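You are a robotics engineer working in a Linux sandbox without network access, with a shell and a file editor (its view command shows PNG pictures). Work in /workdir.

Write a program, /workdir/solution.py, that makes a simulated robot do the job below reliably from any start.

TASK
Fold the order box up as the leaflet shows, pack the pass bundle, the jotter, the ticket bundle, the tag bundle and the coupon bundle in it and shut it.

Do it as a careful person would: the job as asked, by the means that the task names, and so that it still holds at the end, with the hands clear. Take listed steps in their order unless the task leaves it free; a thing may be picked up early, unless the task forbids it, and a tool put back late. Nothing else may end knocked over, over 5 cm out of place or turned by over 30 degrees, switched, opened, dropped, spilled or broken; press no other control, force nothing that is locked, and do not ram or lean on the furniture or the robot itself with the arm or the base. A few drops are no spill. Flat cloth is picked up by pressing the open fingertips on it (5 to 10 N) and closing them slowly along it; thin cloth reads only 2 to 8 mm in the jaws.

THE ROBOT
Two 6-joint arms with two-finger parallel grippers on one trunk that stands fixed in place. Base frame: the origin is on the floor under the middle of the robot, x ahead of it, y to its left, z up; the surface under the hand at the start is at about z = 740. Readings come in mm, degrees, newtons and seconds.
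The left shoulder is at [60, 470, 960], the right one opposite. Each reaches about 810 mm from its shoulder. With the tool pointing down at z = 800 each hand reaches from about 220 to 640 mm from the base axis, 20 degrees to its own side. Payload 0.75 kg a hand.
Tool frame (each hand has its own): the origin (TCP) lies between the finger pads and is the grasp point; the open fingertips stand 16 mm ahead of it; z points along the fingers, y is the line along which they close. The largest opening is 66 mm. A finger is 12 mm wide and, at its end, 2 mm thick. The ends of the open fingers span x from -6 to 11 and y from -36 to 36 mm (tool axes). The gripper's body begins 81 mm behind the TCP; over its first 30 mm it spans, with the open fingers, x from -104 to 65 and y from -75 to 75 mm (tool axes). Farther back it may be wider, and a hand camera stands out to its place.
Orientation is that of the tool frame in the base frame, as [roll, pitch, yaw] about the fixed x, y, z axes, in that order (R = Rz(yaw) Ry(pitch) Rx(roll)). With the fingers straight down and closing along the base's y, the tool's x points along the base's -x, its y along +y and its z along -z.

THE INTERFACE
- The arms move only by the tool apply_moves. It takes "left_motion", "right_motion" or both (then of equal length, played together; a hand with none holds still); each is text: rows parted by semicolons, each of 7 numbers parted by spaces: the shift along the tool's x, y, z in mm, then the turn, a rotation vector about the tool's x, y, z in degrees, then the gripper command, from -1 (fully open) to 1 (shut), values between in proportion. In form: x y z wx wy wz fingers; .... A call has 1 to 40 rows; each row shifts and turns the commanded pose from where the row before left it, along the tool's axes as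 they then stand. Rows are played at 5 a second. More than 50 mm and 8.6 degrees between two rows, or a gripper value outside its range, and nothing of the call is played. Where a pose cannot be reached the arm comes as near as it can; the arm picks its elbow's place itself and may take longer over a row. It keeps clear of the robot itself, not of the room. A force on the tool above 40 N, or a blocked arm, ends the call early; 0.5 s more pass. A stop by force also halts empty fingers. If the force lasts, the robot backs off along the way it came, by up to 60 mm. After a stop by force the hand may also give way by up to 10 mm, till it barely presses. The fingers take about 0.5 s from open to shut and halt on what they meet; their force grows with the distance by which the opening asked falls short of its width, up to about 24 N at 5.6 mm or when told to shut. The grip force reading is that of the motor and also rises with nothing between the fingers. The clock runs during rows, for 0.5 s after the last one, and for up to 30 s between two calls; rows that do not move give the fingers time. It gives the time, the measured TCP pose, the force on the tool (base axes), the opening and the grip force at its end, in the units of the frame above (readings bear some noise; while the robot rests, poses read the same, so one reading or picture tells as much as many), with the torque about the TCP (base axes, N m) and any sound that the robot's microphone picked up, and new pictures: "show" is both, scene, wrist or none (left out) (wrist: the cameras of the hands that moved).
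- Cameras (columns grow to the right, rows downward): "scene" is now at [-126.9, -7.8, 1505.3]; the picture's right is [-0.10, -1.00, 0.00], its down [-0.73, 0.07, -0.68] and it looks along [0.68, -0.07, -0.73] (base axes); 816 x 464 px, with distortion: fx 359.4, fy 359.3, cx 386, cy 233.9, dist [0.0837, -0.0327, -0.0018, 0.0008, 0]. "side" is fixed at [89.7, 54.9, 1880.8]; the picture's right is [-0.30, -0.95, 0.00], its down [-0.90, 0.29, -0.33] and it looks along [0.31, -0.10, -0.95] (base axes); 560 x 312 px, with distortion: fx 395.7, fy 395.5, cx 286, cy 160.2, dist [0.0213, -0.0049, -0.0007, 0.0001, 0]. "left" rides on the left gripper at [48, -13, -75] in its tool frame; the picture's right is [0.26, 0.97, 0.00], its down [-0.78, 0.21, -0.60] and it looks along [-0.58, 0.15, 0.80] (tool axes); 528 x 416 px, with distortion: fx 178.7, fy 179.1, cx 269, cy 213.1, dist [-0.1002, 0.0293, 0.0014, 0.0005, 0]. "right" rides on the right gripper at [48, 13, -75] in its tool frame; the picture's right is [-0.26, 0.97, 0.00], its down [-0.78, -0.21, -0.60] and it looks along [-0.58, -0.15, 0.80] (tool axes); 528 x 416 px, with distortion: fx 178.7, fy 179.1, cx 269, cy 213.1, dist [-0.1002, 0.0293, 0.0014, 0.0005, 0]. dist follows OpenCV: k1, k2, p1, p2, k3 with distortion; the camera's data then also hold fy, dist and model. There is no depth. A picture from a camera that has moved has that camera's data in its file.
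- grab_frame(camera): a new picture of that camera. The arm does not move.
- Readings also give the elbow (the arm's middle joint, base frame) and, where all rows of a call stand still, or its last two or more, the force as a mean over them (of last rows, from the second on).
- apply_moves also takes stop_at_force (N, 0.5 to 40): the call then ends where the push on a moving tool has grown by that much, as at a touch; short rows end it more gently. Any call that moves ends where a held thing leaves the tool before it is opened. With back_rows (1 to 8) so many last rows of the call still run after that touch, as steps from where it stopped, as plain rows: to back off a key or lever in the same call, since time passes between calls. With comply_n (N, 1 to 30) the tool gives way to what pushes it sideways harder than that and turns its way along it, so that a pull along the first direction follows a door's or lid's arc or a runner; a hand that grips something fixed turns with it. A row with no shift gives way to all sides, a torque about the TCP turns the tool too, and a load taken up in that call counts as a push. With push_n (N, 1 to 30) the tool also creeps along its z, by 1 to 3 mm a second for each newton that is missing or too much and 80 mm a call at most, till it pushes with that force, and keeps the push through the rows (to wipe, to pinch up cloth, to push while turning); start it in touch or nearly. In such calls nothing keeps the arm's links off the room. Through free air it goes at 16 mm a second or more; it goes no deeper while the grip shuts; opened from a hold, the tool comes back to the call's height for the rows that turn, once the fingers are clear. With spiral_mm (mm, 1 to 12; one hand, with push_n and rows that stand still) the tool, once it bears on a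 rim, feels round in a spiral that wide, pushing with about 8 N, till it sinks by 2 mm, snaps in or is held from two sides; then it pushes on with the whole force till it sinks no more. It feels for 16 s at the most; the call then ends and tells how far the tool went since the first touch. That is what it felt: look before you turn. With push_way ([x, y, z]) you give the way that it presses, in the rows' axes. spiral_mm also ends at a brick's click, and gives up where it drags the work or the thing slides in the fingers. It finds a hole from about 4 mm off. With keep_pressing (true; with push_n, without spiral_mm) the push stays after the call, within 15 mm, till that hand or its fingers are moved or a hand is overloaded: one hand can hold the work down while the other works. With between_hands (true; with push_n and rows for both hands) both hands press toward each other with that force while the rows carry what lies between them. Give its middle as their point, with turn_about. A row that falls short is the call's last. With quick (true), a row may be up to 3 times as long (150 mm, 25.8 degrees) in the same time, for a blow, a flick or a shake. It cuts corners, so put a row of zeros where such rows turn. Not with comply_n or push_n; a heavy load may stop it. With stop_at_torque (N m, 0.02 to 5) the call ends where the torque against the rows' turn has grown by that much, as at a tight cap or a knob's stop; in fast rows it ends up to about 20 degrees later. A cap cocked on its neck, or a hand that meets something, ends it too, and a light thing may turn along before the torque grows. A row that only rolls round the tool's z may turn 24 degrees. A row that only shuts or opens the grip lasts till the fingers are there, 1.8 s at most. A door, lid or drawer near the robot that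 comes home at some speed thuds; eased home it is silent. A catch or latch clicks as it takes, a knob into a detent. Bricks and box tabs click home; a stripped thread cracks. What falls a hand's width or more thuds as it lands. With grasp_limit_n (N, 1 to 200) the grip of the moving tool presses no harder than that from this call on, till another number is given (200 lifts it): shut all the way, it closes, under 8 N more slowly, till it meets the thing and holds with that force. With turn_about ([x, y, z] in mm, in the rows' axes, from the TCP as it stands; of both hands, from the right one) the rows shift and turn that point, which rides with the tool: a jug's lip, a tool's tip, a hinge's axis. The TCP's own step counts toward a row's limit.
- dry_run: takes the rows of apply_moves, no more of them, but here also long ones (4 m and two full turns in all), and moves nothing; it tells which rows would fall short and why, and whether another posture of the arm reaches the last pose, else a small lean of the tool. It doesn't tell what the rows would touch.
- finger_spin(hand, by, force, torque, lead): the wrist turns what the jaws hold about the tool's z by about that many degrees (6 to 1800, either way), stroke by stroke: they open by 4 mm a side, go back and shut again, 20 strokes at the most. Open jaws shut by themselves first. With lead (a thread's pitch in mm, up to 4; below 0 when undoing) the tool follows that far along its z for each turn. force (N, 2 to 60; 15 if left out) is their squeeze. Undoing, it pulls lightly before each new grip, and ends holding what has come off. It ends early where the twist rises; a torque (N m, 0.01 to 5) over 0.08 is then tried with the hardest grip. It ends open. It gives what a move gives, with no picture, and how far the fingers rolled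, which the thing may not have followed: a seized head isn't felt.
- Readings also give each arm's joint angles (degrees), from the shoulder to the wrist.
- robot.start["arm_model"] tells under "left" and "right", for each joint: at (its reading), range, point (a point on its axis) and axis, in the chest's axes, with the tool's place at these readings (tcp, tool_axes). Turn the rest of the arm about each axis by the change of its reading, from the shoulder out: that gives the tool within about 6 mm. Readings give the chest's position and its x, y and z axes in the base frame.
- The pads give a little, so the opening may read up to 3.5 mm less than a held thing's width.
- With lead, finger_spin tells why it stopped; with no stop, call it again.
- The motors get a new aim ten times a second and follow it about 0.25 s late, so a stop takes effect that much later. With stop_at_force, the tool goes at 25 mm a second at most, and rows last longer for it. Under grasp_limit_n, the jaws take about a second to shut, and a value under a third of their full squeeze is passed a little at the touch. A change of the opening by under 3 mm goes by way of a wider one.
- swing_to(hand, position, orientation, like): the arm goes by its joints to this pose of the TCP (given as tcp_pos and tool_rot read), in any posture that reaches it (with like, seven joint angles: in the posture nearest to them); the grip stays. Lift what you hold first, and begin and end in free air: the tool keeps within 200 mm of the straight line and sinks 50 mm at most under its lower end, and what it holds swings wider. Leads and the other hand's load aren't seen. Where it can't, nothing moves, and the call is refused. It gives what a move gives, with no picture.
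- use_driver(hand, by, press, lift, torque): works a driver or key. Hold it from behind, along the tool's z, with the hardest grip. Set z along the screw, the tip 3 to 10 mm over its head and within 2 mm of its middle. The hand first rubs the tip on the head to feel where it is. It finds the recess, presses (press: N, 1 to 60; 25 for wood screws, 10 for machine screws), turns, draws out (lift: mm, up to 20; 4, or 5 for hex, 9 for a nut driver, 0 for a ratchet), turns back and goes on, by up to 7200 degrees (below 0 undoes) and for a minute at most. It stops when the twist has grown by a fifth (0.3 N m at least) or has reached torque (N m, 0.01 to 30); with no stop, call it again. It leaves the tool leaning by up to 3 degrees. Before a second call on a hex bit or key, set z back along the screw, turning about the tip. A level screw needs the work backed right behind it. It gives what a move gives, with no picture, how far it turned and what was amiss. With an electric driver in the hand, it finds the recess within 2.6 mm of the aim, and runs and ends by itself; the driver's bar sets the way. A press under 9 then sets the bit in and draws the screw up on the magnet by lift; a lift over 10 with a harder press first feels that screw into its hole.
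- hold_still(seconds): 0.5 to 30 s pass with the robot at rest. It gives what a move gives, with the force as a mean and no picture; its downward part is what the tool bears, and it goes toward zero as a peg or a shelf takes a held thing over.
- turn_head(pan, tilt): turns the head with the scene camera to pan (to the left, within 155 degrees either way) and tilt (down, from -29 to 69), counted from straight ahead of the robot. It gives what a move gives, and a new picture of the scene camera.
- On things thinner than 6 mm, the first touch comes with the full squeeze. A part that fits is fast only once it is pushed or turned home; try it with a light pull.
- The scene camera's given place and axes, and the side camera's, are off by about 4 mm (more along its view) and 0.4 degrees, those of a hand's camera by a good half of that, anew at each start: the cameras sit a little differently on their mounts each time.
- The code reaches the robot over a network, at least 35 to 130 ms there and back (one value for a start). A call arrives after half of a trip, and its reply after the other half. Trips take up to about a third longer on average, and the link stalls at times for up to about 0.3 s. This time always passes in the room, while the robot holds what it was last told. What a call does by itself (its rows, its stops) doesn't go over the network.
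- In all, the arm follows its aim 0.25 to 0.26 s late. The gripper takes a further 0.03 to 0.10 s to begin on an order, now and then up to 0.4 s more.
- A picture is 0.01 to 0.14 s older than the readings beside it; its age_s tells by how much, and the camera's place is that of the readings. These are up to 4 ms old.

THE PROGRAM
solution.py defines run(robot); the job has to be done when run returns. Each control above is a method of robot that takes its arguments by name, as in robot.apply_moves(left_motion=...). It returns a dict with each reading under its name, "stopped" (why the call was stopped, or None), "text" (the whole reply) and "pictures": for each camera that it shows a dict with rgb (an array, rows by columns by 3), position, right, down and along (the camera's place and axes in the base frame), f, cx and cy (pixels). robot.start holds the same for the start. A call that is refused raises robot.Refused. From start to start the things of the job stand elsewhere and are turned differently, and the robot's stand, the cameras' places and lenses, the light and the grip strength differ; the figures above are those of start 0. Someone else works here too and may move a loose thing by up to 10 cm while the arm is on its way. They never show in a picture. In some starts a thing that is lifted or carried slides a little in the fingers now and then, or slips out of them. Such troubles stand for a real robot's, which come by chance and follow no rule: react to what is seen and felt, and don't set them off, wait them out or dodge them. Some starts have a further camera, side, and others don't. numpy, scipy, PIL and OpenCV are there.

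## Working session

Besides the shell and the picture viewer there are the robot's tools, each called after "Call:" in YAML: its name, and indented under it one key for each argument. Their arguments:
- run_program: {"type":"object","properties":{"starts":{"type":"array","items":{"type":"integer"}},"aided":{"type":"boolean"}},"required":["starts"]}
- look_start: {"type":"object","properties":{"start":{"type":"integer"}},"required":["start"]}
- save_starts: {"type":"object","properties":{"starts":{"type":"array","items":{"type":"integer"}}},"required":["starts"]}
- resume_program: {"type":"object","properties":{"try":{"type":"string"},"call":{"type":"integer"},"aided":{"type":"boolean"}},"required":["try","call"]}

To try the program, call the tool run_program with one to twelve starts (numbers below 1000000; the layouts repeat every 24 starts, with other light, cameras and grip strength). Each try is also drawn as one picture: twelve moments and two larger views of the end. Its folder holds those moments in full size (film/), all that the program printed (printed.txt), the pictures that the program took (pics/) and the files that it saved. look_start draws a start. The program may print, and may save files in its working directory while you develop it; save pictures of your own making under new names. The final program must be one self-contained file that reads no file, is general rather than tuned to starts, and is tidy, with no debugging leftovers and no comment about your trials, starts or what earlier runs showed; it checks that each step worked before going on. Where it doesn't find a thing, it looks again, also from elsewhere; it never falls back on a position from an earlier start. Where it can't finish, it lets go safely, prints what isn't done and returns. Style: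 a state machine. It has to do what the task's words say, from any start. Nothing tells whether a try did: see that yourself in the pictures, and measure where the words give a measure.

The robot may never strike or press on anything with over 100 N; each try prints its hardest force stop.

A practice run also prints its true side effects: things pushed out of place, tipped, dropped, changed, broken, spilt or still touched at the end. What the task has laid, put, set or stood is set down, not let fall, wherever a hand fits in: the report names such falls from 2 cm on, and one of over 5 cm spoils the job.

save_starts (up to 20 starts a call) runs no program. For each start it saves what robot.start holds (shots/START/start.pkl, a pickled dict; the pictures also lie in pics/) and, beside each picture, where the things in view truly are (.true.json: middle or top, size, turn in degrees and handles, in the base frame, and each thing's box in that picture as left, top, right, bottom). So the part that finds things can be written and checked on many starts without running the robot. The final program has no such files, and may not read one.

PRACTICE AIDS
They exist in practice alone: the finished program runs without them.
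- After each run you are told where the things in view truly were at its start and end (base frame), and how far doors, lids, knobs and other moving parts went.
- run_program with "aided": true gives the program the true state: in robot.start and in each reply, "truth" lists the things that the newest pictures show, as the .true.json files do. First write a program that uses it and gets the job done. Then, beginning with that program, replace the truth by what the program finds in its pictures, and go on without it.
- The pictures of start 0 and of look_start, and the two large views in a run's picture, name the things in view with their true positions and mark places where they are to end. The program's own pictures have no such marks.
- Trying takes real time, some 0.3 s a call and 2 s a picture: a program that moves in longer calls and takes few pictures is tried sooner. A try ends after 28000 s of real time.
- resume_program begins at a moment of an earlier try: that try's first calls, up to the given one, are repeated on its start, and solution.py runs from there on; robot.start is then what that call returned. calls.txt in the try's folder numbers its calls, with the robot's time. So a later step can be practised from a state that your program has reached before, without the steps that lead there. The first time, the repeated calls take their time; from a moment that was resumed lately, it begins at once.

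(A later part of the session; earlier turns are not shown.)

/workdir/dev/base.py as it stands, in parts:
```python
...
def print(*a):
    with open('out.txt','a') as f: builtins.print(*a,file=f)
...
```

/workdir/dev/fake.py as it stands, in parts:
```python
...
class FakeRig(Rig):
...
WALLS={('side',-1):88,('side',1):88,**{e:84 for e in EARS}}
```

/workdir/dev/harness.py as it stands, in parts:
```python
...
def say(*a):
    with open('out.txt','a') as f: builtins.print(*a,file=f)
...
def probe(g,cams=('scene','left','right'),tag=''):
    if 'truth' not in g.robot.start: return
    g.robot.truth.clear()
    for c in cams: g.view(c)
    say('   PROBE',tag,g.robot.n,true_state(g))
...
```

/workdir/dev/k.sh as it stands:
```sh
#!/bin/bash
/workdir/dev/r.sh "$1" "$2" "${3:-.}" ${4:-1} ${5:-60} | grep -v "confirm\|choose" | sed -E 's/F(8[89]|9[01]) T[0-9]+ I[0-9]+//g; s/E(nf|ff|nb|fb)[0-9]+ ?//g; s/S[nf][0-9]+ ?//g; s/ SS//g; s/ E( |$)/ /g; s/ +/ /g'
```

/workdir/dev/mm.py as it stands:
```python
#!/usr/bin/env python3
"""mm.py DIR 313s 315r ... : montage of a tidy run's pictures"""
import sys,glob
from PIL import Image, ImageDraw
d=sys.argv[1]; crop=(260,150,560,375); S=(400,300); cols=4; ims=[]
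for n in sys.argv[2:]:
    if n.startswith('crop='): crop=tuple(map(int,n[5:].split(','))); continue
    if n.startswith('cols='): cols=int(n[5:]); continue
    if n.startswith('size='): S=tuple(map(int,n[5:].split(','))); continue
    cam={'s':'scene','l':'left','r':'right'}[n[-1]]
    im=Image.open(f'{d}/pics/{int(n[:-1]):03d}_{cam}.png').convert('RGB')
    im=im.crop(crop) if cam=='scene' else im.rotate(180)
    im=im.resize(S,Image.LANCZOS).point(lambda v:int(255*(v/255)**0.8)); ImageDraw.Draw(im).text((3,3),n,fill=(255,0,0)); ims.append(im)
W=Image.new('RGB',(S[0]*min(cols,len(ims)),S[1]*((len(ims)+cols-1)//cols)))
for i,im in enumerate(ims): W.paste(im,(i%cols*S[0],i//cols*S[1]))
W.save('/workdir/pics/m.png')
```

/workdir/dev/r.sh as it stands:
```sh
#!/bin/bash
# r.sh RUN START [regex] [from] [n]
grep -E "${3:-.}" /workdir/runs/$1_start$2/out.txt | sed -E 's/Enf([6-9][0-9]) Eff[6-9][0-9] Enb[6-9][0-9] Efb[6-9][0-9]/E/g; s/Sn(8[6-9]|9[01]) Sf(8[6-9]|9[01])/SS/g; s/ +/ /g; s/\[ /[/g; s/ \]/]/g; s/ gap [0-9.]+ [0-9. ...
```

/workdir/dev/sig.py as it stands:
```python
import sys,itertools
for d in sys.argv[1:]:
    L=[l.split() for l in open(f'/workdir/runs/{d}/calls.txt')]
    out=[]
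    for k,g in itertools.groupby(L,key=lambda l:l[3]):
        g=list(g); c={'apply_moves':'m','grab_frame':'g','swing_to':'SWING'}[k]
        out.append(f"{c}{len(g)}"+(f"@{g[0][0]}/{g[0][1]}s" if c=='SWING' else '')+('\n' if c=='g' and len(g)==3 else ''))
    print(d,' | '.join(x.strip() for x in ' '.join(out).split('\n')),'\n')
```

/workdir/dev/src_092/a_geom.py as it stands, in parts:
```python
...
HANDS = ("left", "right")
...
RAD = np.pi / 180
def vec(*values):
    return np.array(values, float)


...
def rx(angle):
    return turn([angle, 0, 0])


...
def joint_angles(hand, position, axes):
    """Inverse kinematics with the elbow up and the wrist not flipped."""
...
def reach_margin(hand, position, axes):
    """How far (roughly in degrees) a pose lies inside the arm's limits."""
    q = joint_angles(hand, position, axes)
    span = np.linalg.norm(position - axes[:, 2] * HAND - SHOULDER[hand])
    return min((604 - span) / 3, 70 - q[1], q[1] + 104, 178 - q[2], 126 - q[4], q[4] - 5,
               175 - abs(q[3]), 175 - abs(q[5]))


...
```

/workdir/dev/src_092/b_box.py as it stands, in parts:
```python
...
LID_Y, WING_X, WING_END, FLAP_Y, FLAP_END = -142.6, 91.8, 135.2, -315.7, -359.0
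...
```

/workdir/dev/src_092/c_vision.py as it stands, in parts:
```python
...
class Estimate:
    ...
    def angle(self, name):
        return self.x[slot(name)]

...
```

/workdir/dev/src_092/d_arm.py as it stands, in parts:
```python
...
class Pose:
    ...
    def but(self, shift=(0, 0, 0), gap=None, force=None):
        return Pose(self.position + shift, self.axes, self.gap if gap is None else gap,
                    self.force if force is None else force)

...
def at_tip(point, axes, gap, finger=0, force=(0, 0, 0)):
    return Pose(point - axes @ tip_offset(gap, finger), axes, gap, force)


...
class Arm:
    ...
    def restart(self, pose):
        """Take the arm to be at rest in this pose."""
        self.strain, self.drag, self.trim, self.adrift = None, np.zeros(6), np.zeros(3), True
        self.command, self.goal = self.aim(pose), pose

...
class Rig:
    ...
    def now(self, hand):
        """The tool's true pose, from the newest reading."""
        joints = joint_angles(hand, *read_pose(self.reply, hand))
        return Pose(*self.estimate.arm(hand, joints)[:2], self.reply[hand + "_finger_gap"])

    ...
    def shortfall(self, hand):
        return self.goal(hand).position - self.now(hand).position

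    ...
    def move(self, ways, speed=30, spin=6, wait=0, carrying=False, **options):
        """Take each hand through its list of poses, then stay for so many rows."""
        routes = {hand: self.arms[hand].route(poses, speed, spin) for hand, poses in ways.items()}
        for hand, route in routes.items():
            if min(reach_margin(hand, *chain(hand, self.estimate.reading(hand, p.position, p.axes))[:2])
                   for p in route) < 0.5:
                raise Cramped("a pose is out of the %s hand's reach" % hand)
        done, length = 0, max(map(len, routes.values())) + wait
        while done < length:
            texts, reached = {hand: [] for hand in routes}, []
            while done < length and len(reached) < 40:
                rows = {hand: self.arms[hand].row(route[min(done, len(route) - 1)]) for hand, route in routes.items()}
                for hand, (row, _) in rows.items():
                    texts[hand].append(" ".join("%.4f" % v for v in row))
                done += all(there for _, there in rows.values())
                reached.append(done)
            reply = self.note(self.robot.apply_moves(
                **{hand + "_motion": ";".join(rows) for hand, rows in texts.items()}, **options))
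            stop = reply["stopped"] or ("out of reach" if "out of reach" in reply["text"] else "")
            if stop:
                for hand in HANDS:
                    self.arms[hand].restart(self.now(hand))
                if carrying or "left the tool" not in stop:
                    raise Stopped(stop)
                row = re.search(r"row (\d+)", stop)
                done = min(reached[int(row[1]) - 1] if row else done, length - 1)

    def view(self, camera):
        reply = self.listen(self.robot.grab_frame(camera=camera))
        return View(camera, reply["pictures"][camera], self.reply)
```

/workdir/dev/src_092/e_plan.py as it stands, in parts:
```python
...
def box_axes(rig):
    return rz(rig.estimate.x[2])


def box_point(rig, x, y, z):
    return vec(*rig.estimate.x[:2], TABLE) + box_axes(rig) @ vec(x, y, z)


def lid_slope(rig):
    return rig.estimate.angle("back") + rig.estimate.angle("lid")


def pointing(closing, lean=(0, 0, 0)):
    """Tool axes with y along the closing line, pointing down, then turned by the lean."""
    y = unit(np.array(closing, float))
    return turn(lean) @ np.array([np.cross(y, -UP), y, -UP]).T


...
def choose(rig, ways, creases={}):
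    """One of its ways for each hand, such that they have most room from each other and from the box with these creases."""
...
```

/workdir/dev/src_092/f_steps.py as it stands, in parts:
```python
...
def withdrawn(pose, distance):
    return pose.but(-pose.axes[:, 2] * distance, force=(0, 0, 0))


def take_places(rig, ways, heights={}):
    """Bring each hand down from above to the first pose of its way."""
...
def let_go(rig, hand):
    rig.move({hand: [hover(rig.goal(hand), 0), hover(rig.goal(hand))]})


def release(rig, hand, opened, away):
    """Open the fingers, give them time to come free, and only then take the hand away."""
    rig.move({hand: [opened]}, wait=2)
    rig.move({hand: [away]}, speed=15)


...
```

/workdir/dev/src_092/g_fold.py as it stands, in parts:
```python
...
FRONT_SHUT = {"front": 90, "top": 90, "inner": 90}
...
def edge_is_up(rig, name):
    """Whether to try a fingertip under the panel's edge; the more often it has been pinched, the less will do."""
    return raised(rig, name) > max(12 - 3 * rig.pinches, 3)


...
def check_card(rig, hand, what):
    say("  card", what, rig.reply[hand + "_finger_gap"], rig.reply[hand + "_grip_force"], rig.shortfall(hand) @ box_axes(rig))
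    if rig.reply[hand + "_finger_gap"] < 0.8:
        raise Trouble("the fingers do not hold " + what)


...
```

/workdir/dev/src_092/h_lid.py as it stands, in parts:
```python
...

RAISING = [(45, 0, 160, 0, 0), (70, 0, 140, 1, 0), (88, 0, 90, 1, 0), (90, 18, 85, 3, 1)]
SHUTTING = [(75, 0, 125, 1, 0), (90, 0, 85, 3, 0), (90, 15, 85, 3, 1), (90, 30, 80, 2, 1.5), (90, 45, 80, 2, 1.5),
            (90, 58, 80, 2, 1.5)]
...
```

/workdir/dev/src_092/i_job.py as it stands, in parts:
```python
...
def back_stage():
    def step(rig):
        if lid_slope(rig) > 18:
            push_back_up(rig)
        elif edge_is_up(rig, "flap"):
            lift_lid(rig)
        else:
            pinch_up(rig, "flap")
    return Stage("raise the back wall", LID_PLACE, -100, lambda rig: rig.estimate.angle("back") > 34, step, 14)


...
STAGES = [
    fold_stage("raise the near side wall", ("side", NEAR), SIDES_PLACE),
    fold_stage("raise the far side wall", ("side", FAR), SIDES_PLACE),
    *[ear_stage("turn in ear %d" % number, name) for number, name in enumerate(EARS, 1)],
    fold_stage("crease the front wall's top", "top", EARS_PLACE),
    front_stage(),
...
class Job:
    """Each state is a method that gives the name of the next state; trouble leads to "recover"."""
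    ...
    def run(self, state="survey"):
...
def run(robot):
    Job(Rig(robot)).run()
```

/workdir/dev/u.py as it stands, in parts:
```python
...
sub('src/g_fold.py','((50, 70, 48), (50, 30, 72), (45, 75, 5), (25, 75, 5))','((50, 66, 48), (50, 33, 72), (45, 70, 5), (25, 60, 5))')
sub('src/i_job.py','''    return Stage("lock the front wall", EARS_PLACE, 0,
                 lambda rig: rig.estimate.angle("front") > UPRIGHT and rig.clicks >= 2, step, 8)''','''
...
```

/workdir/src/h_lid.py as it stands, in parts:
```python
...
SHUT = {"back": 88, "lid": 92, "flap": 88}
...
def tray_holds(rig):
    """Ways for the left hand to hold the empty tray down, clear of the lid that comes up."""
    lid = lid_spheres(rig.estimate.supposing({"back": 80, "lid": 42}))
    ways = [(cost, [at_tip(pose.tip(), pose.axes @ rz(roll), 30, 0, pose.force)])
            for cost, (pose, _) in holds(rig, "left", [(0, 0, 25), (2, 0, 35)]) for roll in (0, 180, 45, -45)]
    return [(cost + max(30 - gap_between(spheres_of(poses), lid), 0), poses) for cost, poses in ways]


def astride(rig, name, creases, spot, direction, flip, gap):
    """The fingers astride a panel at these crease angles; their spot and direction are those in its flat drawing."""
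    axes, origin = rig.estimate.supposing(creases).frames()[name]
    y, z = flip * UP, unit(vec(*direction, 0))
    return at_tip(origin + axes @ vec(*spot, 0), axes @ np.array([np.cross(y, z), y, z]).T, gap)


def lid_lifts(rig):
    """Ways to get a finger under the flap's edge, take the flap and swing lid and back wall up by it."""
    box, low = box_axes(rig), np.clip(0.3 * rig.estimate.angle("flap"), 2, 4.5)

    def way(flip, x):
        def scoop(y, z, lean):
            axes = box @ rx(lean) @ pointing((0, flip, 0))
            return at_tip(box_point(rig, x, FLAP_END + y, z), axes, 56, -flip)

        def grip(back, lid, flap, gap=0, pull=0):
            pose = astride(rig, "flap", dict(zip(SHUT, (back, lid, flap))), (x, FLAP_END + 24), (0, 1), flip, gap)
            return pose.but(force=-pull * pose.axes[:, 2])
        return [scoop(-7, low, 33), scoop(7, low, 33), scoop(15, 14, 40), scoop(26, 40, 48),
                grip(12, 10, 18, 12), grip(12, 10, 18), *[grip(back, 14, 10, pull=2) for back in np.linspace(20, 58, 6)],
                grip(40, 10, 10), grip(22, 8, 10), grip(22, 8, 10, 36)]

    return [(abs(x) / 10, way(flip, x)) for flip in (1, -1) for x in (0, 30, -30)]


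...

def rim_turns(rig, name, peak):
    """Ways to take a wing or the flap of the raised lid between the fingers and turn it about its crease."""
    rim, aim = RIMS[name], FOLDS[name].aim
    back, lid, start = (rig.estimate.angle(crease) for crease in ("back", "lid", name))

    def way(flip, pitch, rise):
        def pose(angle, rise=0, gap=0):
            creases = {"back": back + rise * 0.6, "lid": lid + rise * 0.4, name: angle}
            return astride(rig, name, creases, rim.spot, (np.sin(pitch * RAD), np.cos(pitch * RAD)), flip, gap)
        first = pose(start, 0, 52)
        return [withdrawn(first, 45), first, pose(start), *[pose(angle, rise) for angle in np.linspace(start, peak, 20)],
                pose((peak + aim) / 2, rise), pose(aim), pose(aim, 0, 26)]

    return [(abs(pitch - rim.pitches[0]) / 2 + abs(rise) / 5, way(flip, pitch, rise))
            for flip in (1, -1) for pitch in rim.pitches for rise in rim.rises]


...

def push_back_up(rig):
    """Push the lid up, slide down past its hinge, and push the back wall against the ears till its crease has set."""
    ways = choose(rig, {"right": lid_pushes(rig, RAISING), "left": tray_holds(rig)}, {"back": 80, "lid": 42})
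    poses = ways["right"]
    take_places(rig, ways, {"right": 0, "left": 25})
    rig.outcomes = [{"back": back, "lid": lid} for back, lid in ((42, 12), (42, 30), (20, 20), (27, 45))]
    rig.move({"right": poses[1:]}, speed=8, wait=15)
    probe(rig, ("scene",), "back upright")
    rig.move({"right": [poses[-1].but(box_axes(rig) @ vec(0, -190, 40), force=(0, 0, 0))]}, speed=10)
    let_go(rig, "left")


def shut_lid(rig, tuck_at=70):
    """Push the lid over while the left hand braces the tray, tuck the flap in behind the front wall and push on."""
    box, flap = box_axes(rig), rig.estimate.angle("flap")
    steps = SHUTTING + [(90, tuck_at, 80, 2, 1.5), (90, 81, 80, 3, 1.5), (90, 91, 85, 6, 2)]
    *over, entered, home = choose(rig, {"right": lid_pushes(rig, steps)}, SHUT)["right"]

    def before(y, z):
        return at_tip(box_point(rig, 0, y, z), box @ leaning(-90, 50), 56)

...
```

```bash
cd /workdir && dev/k.sh 097 106 . 1 22 | sed -E 's/ (Wn|Wf)[0-9]+//g'; python3 dev/sig.py 092_start110; ls runs/092_start110/pics | grep png | tail -60 | tr '\n' ' '
```

```text
 PROBE tip [-0.9 -147.1 169.6] short [0.9 -0.2 -0.] 334 || (396 13 -4) B44 L39 P14 
 PROBE tip [-0.9 -132.1 159.8] short [0.9 -0.5 0.2] 336 || (396 13 -4) B48 L42 P14 
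 PROBE tip [-0.5 -117.9 150.8] short [0.5 0. -0.4] 338 || (396 13 -4) B51 L44 P14 
 PROBE tip [-0.8 -116.9 132.1] short [0.8 -1.6 -0.4] 340 || (396 13 -4) B51 L45 P14 
 PROBE tip [-1.1 -117.3 113.5] short [1.1 -1.6 -0.3] 342 || (396 13 -4) B51 L46 
 PROBE tip [-0.8 -117.8 95.8] short [0.8 -1.7 -1.3] 344 || (396 13 -4) B51 L48 
 PROBE tip [-1.5 -119. 77.6] short [1.5 -1. -1.7] 346 || (396 13 -4) B49 L55 
 PROBE tip [-0.6 -118. 60.8] short [0.6 -2.5 -3.5] 348 || (395 13 -4) B40 L77 
 PROBE tip [-0.8 -118.6 41.4] short [0.7 -2.4 -2.7] 350 || (395 13 -4) B22 L115 
 PROBE tip [0.6 -113.6 41.3] short [-0.6 5.7 0.4] 352 || (396 14 -4) B25 L120 
 PROBE tip [4.1 -108.5 42.9] short [-4. 11.5 -0.3] 354 || (399 19 -4) B27 L118 
 PROBE held 357 || (400 20 -4) B28 L117 
 fit [63. 89.6 43.6 89.7] [-77, 542, -539, 546] (395 19 -3.2) B24 L70 P13 || (400 19 -4) B28 L68 P14 
092_start110 SWING2@1/1.4s m1 g1 m2 g1 m2 g1 m2 g1 m2 g1 m2 g1 m1 g1 m2 g1 m2 g1 m2 g1 m2 g1 m2 g1 m1 g1 m1 g1 m1 g1 m4 g1 m6 g1 m1 g1 m4 g1 m6 g1 m1 g1 m5 g3 | m1 g1 m5 g3 | m1 g1 m5 g3 | m1 g1 m5 g3 | m1 g1 m8 g3 | m1 g1 m6 g3 | m1 g1 m5 g3 | m1 g1 m5 g3 | m1 g1 m6 g3 | m1 g1 m6 g3 | m1 g1 m5 g3 | m1 g1 m6 g3 | m1 g1 m6 g3 | m1 g1 m5 g3 | m1 g1 m6 g3 | m1 g1 m5 g3 | m1 g1 m6 g3 | m5 

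105_scene.png 112_scene.png 113_left.png 114_right.png 116_scene.png 123_scene.png 124_left.png 125_right.png 127_scene.png 138_scene.png 139_left.png 140_right.png 142_scene.png 150_scene.png 151_left.png 152_right.png 154_scene.png 160_scene.png 161_left.png 162_right.png 164_scene.png 170_scene.png 171_left.png 172_right.png 174_scene.png 181_scene.png 182_left.png 183_right.png 185_scene.png 192_scene.png 193_left.png 194_right.png 196_scene.png 202_scene.png 203_left.png 204_right.png 206_scene.png 213_scene.png 214_left.png 215_right.png 217_scene.png 224_scene.png 225_left.png 226_right.png 228_scene.png 234_scene.png 235_left.png 236_right.png 238_scene.png 245_scene.png 246_left.png 247_right.png 249_scene.png 255_scene.png 256_left.png 257_right.png 259_scene.png 266_scene.png 267_left.png 268_right.png 
```

```bash
cd /workdir && cat > dev/t29.py <<'EOF'
exec(open('/workdir/dev/fake.py').read())
for place in ((385,12,-8),(399,28,-3),(371,-4,-13),(399,-4,-13),(371,28,-3),(395,5,-3)):
    g=FakeRig(place,{**WALLS,**FRONT_SHUT})
    print(place)
    for flip in (1,-1):
      for pitch in (0,-15,15):
        row=[]
        for B,L,P in ((58,14,10),(70,14,0),(80,14,-10),(80,14,-25),(88,14,-10),(88,14,-25),(88,14,-40)):
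            p=astride(g,'flap',dict(back=B,lid=L,flap=P),(0,FLAP_END+24),(np.sin(pitch*RAD),np.cos(pitch*RAD)),flip,0)
            row.append(reach_margin('right',p.position,p.axes))
        print('  ',flip,pitch,vec(*row), joint_angles('right',p.position,p.axes))
EOF
python3 dev/t29.py; sed -n '/^def reach_margin/,/^$/p;/^LIMITS/p' src/a_geom.py
```

```text
(385, 12, -8)
   1 0 [46.1 31.6 21.5 38.3  5.1 21.9 39.3] [46.  16.9 84.6 19.3 56.7 46.5]
   1 -15 [36.1 22.4 12.8 28.2 -2.6 12.9 28.8] [40.9 24.7 74.  31.1 72.7 37.9]
   1 15 [55.6 41.1 30.5 46.8 13.5 30.6 38.6] [52.6 12.  92.9 -0.2 43.6 64.5]
   -1 0 [45.2 32.6 22.5 39.4  5.9 22.8 40.4] [  46.7   16.3   85.6   19.1   56.2 -133. ]
   -1 -15 [37.1 23.3 13.7 29.3 -1.9 13.9 30. ] [  41.3   23.7   75.2   31.1   72.2 -141.8]
   -1 15 [55.3 42.1 31.4 46.5 14.4 31.5 38.2] [  53.3   11.7   93.7   -0.8   43.2 -114.5]
(399, 28, -3)
   1 0 [36.3 22.8 13.4 29.1 -2.2 13.7 30. ] [44.8 23.  75.3 21.  61.9 41. ]
   1 -15 [ 24.8  12.1   3.2  17.6 -11.3   3.3  18.1] [40.4 32.5 61.1 31.  79.8 35.8]
   1 15 [48.3 33.9 23.9 40.2  7.8 24.  40.9] [50.5 16.7 86.1  4.9 46.  54.8]
   -1 0 [37.6 23.9 14.5 30.3 -1.1 14.8 31.3] [  45.3   22.2   76.6   20.9   61.2 -138.6]
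   -1 -15 [ 25.9  13.2   4.3  18.8 -10.4   4.4  19.4] [  40.8   31.3   62.8   31.    79.2 -144.1]
   -1 15 [49.6 35.1 25.  41.3  8.8 25.1 40.4] [  51.2   16.2   87.1    4.5   45.4 -124.3]
(371, -4, -13)
   1 0 [55.4 39.9 29.3 47.1 12.2 29.7 47.3] [47.6 11.4 92.6 16.9 52.3 53. ]
   1 -15 [45.3 32.4 22.2 38.6  6.  22.3 39.2] [41.5 17.9 84.5 31.1 66.6 40.9]
   1 15 [55.9 47.6 36.5 46.1 18.9 36.7 37.4] [55.   7.8 98.8 -6.  42.4 75.1]
   -1 0 [52.2 40.7 30.1 47.9 12.9 30.5 46.9] [  48.3   10.9   93.4   16.6   51.9 -126.3]
   -1 -15 [42.5 33.1 23.  39.5  6.6 23.1 36.3] [  42.1   17.1   85.5   31.1   66.2 -138.7]
   -1 15 [55.7 48.4 37.3 45.8 19.7 37.4 37.1] [  55.8    7.6   99.3   -6.6   42.1 -103.7]
(399, -4, -13)
   1 0 [49.5 34.3 23.9 41.3  7.  24.3 42.3] [44.8 15.  87.4 17.9 54.7 50.4]
   1 -15 [40.3 26.1 16.1 32.1  0.1 16.2 32.7] [39.2 22.1 78.1 31.  69.7 40.1]
   1 15 [56.  42.8 31.9 46.7 14.5 32.  38.2] [51.7 10.8 94.6 -3.4 43.2 70.3]
   -1 0 [49.3 35.2 24.8 42.3  7.8 25.2 43.3] [  45.5   14.4   88.3   17.6   54.2 -129. ]
   -1 -15 [40.8 26.9 16.9 33.1  0.8 17.  33.8] [  39.7   21.2   79.2   30.9   69.2 -139.6]
   -1 15 [55.7 43.7 32.8 46.4 15.3 32.8 37.9] [  52.5   10.6   95.2   -4.    42.9 -108.5]
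(371, 28, -3)
   1 0 [42.4 28.4 18.8 35.   2.9 19.1 35.9] [47.3 19.1 81.4 20.5 59.  42.8]
   1 -15 [31.5 18.4  9.3 24.  -5.6  9.3 24.6] [42.5 27.6 69.2 31.2 75.9 36. ]
   1 15 [53.7 38.9 28.6 45.3 12.1 28.8 39.3] [53.4 13.5 90.9  2.9 44.3 58.7]
   -1 0 [41.3 29.5 19.8 36.1  3.8 20.2 37.1] [  47.9   18.4   82.5   20.4   58.4 -136.7]
   -1 -15 [32.6 19.4 10.2 25.2 -4.8 10.4 25.8] [  43.    26.6   70.7   31.2   75.4 -143.9]
   -1 15 [53.3 40.  29.7 46.4 13.1 29.8 38.8] [  54.2   13.1   91.7    2.4   43.8 -120.3]
(395, 5, -3)
   1 0 [41.6 28.5 19.3 34.7  4.2 19.7 35.8] [43.  19.2 81.2 22.  60.5 38.4]
   1 -15 [29.9 17.6  9.  23.  -5.2  9.1 23.6] [38.7 28.3 68.1 31.4 78.3 32.9]
   1 15 [54.  39.9 30.1 46.1 14.3 30.3 39.4] [48.9 12.9 91.6  6.3 44.4 52.4]
   -1 0 [36.7 29.7 20.5 35.9  5.2 20.9 33.8] [  43.6   18.4   82.4   21.9   59.9 -141.2]
   -1 -15 [31.1 18.7 10.  24.2 -4.2 10.2 24.9] [  39.1   27.2   69.6   31.5   77.7 -147. ]
   -1 15 [47.8 41.1 31.3 46.5 15.4 31.4 38.9] [  49.6   12.5   92.6    5.8   43.9 -126.7]
def reach_margin(hand, position, axes):
    """How far (roughly in degrees) a pose lies inside the arm's limits."""
    q = joint_angles(hand, position, axes)
    span = np.linalg.norm(position - axes[:, 2] * HAND - SHOULDER[hand])
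    return min((604 - span) / 3, 70 - q[1], q[1] + 104, 178 - q[2], 126 - q[4], q[4] - 5,
               175 - abs(q[3]), 175 - abs(q[5]))
```

```bash
cd /workdir && cp dev/src_092/h_lid.py src/h_lid.py && python3 - <<'EOF'
import re
p='src/h_lid.py'; s=open(p).read()
a=s.index('def lid_lifts'); b=s.index('def rim_turns')
s=s[:a]+'''def lid_lifts(rig, peak=86):
    """Ways to take the flap, scooping it up if it lies low, and to draw the back wall upright by it.

    A pull along the lid keeps the lid's own crease straight.
    """
    back, lid, flap = (rig.estimate.angle(name) for name in SHUT)
    box, low = box_axes(rig), np.clip(0.3 * flap, 2, 4.5)

    def way(flip, x):
        def scoop(y, z, lean):
            axes = box @ rx(lean) @ pointing((0, flip, 0))
            return at_tip(box_point(rig, x, FLAP_END + y, z), axes, 56, -flip)

        def grip(*angles, gap=0, pull=0):
            pose = astride(rig, "flap", dict(zip(SHUT, angles)), (x, FLAP_END + 24), (0, 1), flip, gap)
            return pose.but(force=-pull * pose.axes[:, 2])

        if back + lid < 6:
            taking = [scoop(-7, low, 33), scoop(7, low, 33), scoop(15, 14, 40), scoop(26, 40, 48), grip(12, 10, 18, gap=12)]
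        else:
            first = grip(back, lid, max(flap, 38 - back - lid), gap=52)
            taking = [withdrawn(first, 45), first]
        rising = [grip(angle, 14, 16 - angle / 3, pull=6) for angle in np.linspace(max(back + lid - 14, 20), peak, 10)]
        return [*taking, taking[-1].but(gap=0), *rising, grip(65, 10, 0), grip(42, 8, 5), grip(42, 8, 5, gap=36)]

    return [(abs(x) / 10, way(flip, x)) for flip in (1, -1) for x in (0, 30, -30)]


def lift_lid(rig):
    """Draw the back wall up against the ears and hold it there till its crease has set."""
    ways = choose(rig, {"right": lid_lifts(rig), "left": tray_holds(rig)})
    poses = ways["right"]
    held = next(number for number, pose in enumerate(poses) if pose.gap == 0)
    take_places(rig, ways, {"right": 25, "left": 25})
    rig.outcomes = [dict(zip(SHUT, angles)) for angles in ((42, 10, 5), (22, 12, 10), (5, 15, 15), (0, 0, 20), (0, 0, 5))]
    rig.pinches = 0
    rig.move({"right": poses[1:held]}, speed=5)
    probe(rig, ("scene",), "scooped")
    rig.move({"right": [poses[held]]}, wait=2)
    probe(rig, ("scene",), "gripped")
    check_card(rig, "right", "the flap")
    rig.move({"right": poses[held + 1:-3]}, speed=10, wait=25)
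    probe(rig, ("scene",), "lid lifted")
    say("  lifted", rig.shortfall("right") @ box_axes(rig), rig.reply["right_wrist_force"], rig.reply["right_finger_gap"])
    rig.move({"right": poses[-3:-1]}, speed=10)
    release(rig, "right", poses[-1], withdrawn(poses[-1], 60))
    let_go(rig, "left")


'''+s[b:]
a=s.index('def push_back_up'); b=s.index('def shut_lid')
s=s[:a]+s[b:]
s=s.replace('''RAISING = [(45, 0, 160, 0, 0), (70, 0, 140, 1, 0), (88, 0, 90, 1, 0), (90, 18, 85, 3, 1)]\n''','')
open(p,'w').write(s)
p='src/i_job.py'; s=open(p).read()
s=s.replace('''        if lid_slope(rig) > 18:
            push_back_up(rig)
        elif edge_is_up(rig, "flap"):
''','''        if lid_slope(rig) > 6 or edge_is_up(rig, "flap"):
''')
open(p,'w').write(s)
EOF
cat > dev/e28.py <<'EOF'
def experiment(g,st):
    g.reply=g.robot.last=g.robot.start; g.robot.n=324
    for h in HANDS: g.arms[h].restart(g.now(h))
    g.focus=-100; g.outcomes=[{}]
    job=Job(g); job.stages=job.stages[[s.title for s in STAGES].index('raise the back wall'):][:1]; job.calibrated=True
    job.run('decide')
EOF
python3 dev/b.py e28.py 94:106 before; python3 dev/mm.py runs/092_start110 crop=260,150,520,345 142s 150s 151l 154s 164s 170s 171l 174s 181s 182l 266s 267l
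```

```text
resume 094_start106 341
```

Call:
resume_program:
  try: "092_start106"
  call: 324
  aided: true

```text
start 106: the program ran to its end; ended at 683 s after 23 calls; force stops 0; side effects: none; picture: runs/098_start106/film.png
truly, at the start (base frame, mm): order box middle [430.0, 64.0, 741.0], turned 155.0 degrees; pass bundle middle [371.0, 379.0, 748.0], turned 158.0 degrees; order box inside top [429.0, 62.0, 743.0], turned 155.0 degrees; jotter middle [592.0, 468.0, 748.0], turned -93.0 degrees; ticket bundle middle [301.0, -394.0, 748.0], turned -92.0 degrees; tag bundle middle [417.0, -356.0, 748.0], turned 109.0 degrees; coupon bundle middle [580.0, -182.0, 748.0], turned 176.0 degrees; order box lid middle [334.0, -145.0, 741.0], turned to 0.0 degrees (shut 90.0, open 0.0); order box back wall middle [381.0, -43.0, 741.0], turned to -0.0 degrees (shut 90.0, open 0.0); order box right lid wing middle [231.0, -101.0, 741.0], turned to 0.0 degrees (shut 90.0, open 0.0); order box left lid wing middle [435.0, -194.0, 741.0], turned to 0.0 degrees (shut 90.0, open 0.0); order box right back ear middle [270.0, 8.0, 741.0], turned to 0.0 degrees (shut 90.0, open 0.0); order box lid flap middle [289.0, -242.0, 741.0], turned to 0.0 degrees (shut 90.0, open 0.0); order box left back ear middle [492.0, -93.0, 741.0], turned to 0.0 degrees (shut 90.0, open 0.0); order box right side middle [319.0, 115.0, 741.0], turned to 0.0 degrees (shut 90.0, open 0.0); order box right front ear middle [368.0, 221.0, 741.0], turned to -0.0 degrees (shut 90.0, open 0.0)
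truly, at the end (base frame, mm): order box middle [396.0, 13.0, 741.0], turned 176.0 degrees; pass bundle middle [371.0, 379.0, 748.0], turned 158.0 degrees; order box inside top [396.0, 11.0, 743.0], turned 176.0 degrees; jotter middle [592.0, 468.0, 748.0], turned -93.0 degrees; ticket bundle middle [331.0, -430.0, 748.0], turned -173.0 degrees; tag bundle middle [447.0, -430.0, 748.0], turned -175.0 degrees; coupon bundle middle [555.0, -369.0, 748.0], turned 57.0 degrees; order box lid flap middle [378.0, -242.0, 922.0], turned to 2.5 degrees (shut 90.0, open 0.0); order box lid middle [383.0, -175.0, 838.0], turned to 15.3 degrees (shut 90.0, open 0.0); order box right lid wing middle [271.0, -169.0, 841.0], turned to 0.4 degrees (shut 90.0, open 0.0); order box left lid wing middle [494.0, -185.0, 841.0], turned to 0.4 degrees (shut 90.0, open 0.0); order box wall top middle [402.0, 101.0, 793.0], turned to 87.2 degrees (shut 90.0, open 0.0); order box right front ear middle [335.0, 106.0, 768.0], turned to 89.6 degrees (shut 90.0, open 0.0); order box front wall middle [402.0, 104.0, 767.0], turned to 89.4 degrees (shut 90.0, open 0.0); order box inner wall middle [402.0, 97.0, 768.0], turned to 92.0 degrees (shut 90.0, open 0.0); order box back wall middle [388.0, -100.0, 756.0], turned to 35.6 degrees (shut 90.0, open 0.0)
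truly, parts that move: order box lid turns from 90 (shut) to 0 (open) degrees: 0 at the start, 0 to 20 on the way, 15.3 at the end; order box back wall turns from 90 (shut) to 0 (open) degrees: -0 at the start, -0 to 81.2 on the way, 35.6 at the end; order box right lid wing turns from 90 (shut) to 0 (open) degrees: 0 at the start, 0 to 0.4 on the way, 0.4 at the end; order box left lid wing turns from 90 (shut) to 0 (open) degrees: 0 at the start, 0 to 0.4 on the way, 0.4 at the end; order box right back ear turns from 90 (shut) to 0 (open) degrees: 0 at the start, 0 to 84.5 on the way, 84.5 at the end; order box lid flap turns from 90 (shut) to 0 (open) degrees: 0 at the start, -12.7 to 12.9 on the way, 2.5 at the end; order box left back ear turns from 90 (shut) to 0 (open) degrees: 0 at the start, 0 to 85.1 on the way, 85.1 at the end; order box right side turns from 90 (shut) to 0 (open) degrees: 0 at the start, 0 to 89 on the way, 89 at the end
```

```bash
cd /workdir && dev/k.sh 098 106 . 1 30 | sed -E 's/ (Wn|Wf)[0-9]+//g'
```

```text
 PROBE scooped 333 || (396 12 -4) B16 L14 P12 
 PROBE gripped 335 || (396 12 -4) B16 L14 P13 
 card the flap 1.8 32.8 [0.6 0.2 1.]
 PROBE lid lifted 338 || (396 12 -4) B81 L20 P-13 
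 lifted [-0.1 -0.2 1.2] [-6.6, -7.8, -7.7] 1.8
 fit [87.4 87.5 91.9 91.1 86.7] [522, 525, 602, 583, 515] (390 12 -3.7) B40 L9 P7 || (396 13 -4) B81 L15 P2 
== MARK raise the back wall call 346 t 678.5 (390 12 -3.7) B40 L9 P7 || (396 13 -4) B81 L15 P2 
```

View /workdir/pics/m.png

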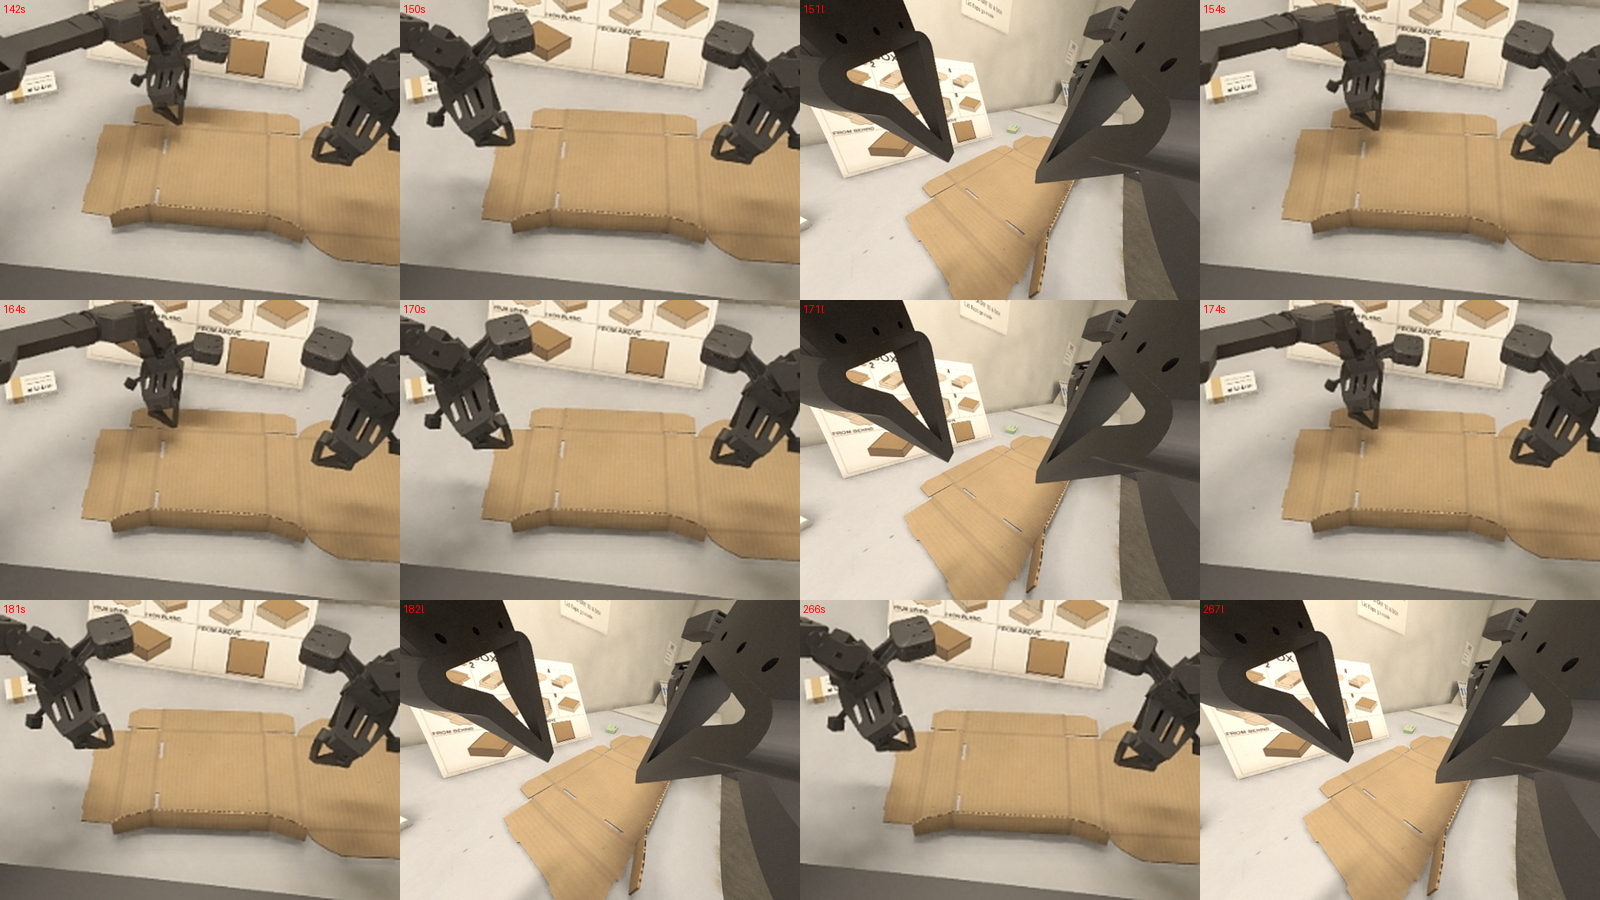

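```bash
cd /workdir && sed -i 's/def lid_lifts(rig, peak=86)/def lid_lifts(rig, peak=89)/; s/grip(angle, 14, 16 - angle \/ 3, pull=6)/grip(angle, 14, 18 - 0.45 * angle, pull=6)/' src/h_lid.py && sed -i 's/rig.estimate.angle("back") > 34/rig.estimate.angle("back") > 30/' src/i_job.py && sed -n '108,165p' runs/092_start110/calls.txt | tr '\n' ';' | sed 's/apply_moves/m/g; s/grab_frame/g/g'; echo; dev/k.sh 093 110 "pinch|tipped|MARK|fit" 10 32
```

```text
108 168.1 s g;109 174.0 s m;110 174.1 s g;111 176.1 s m;112 180.0 s m;113 181.4 s m;114 182.8 s m;115 188.5 s m;116 191.7 s m;117 193.3 s m;118 199.5 s m;119 199.6 s g;120 199.6 s g;121 199.7 s g;122 202.7 s m;123 202.8 s g;124 204.8 s m;125 205.6 s m;126 207.3 s m;127 210.3 s m;128 211.7 s m;129 215.1 s m;130 215.1 s g;131 215.2 s g;132 215.2 s g;133 217.8 s m;134 217.8 s g;135 219.8 s m;136 221.1 s m;137 223.7 s m;138 225.1 s m;139 228.4 s m;140 228.5 s g;141 228.6 s g;142 228.6 s g;143 231.1 s m;144 231.2 s g;145 233.2 s m;146 234.4 s m;147 237.0 s m;148 238.3 s m;149 241.8 s m;150 241.8 s g;151 241.8 s g;152 241.9 s g;153 244.5 s m;154 244.5 s g;155 246.5 s m;156 247.3 s m;157 248.4 s m;158 250.4 s m;159 251.8 s m;160 255.2 s m;161 255.2 s g;162 255.3 s g;163 255.4 s g;164 257.9 s m;165 258.0 s g;
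 fit [98.] [144] (353 167 6.9) || (349 162 6) 
 fit [93.] [160] (353 167 6.8) || (349 162 6) 
== MARK cal call 38 t 53.9 (353 167 6.8) || (349 162 6) 
 fit [97.] [510] (405 57 3.0) || (400 51 2) 
 fit [96.3] [503] (411 38 1.2) || (406 32 1) 
 pinch ('side', -1) [-1. -0.3 0.3] tq 0.22
 pinched [1.6 -0.5 0.6] 56.7 10.3
 tipped 47.7 12.9
 PROBE tipped 94 || (404 32 1) 
 fit [96.4] [501] (411 38 1.1) || (406 32 1) 
 pinch ('side', -1) [0.2 0.8 0.3] tq 0.23
 pinched [0.7 0.7 0.5] 53.6 11.5
 tipped 46.8 11.6
 PROBE tipped 105 || (405 33 1) 
 fit [96.] [489] (412 40 0.8) || (407 34 0) 
 fit [93.6 81.2 79.9] [537, 268, 236] (412 41 1.5) Enf-25 Enb-24 || (408 35 1) Enf-26 Enb-26
== MARK raise the near side wall call 124 t 198.2 (412 41 1.5) Enf-25 Enb-24 || (408 35 1) Enf-26 Enb-26
 pinch ('side', 1) [0.8 0.7 0.3] tq 0.04
 pinched [0.6 -1.1 0.5] 55.8 12.8
 tipped 44.0 0.0
 PROBE tipped 130 || (406 36 2) Enb-26
 fit [93.5] [534] (409 42 2.6) Enf-25 Enb-24 || (406 36 2) Enf-26 Enb-26
 pinch ('side', 1) [1.5 3.4 0.4] tq -0.42
 pinched [-1. 1.2 -0.2] 53.3 10.3
 tipped 45.0 0.0
 PROBE tipped 142 || (402 37 4) Enb-26
 fit [95.7] [550] (404 42 4.4) Enf-25 Enb-24 || (401 37 4) Enf-26 Enb-26
 pinch ('side', 1) [0.3 3.9 0.2] tq 0.20
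 pinched [-1.1 2.9 0.3] 57.0 10.1
 tipped 40.0 0.1
 PROBE tipped 153 || (400 37 4) Enb-26
 fit [95.6] [557] (403 43 5.1) Enf-25 Enb-24 || (400 37 5) Enf-26 Enb-26
```

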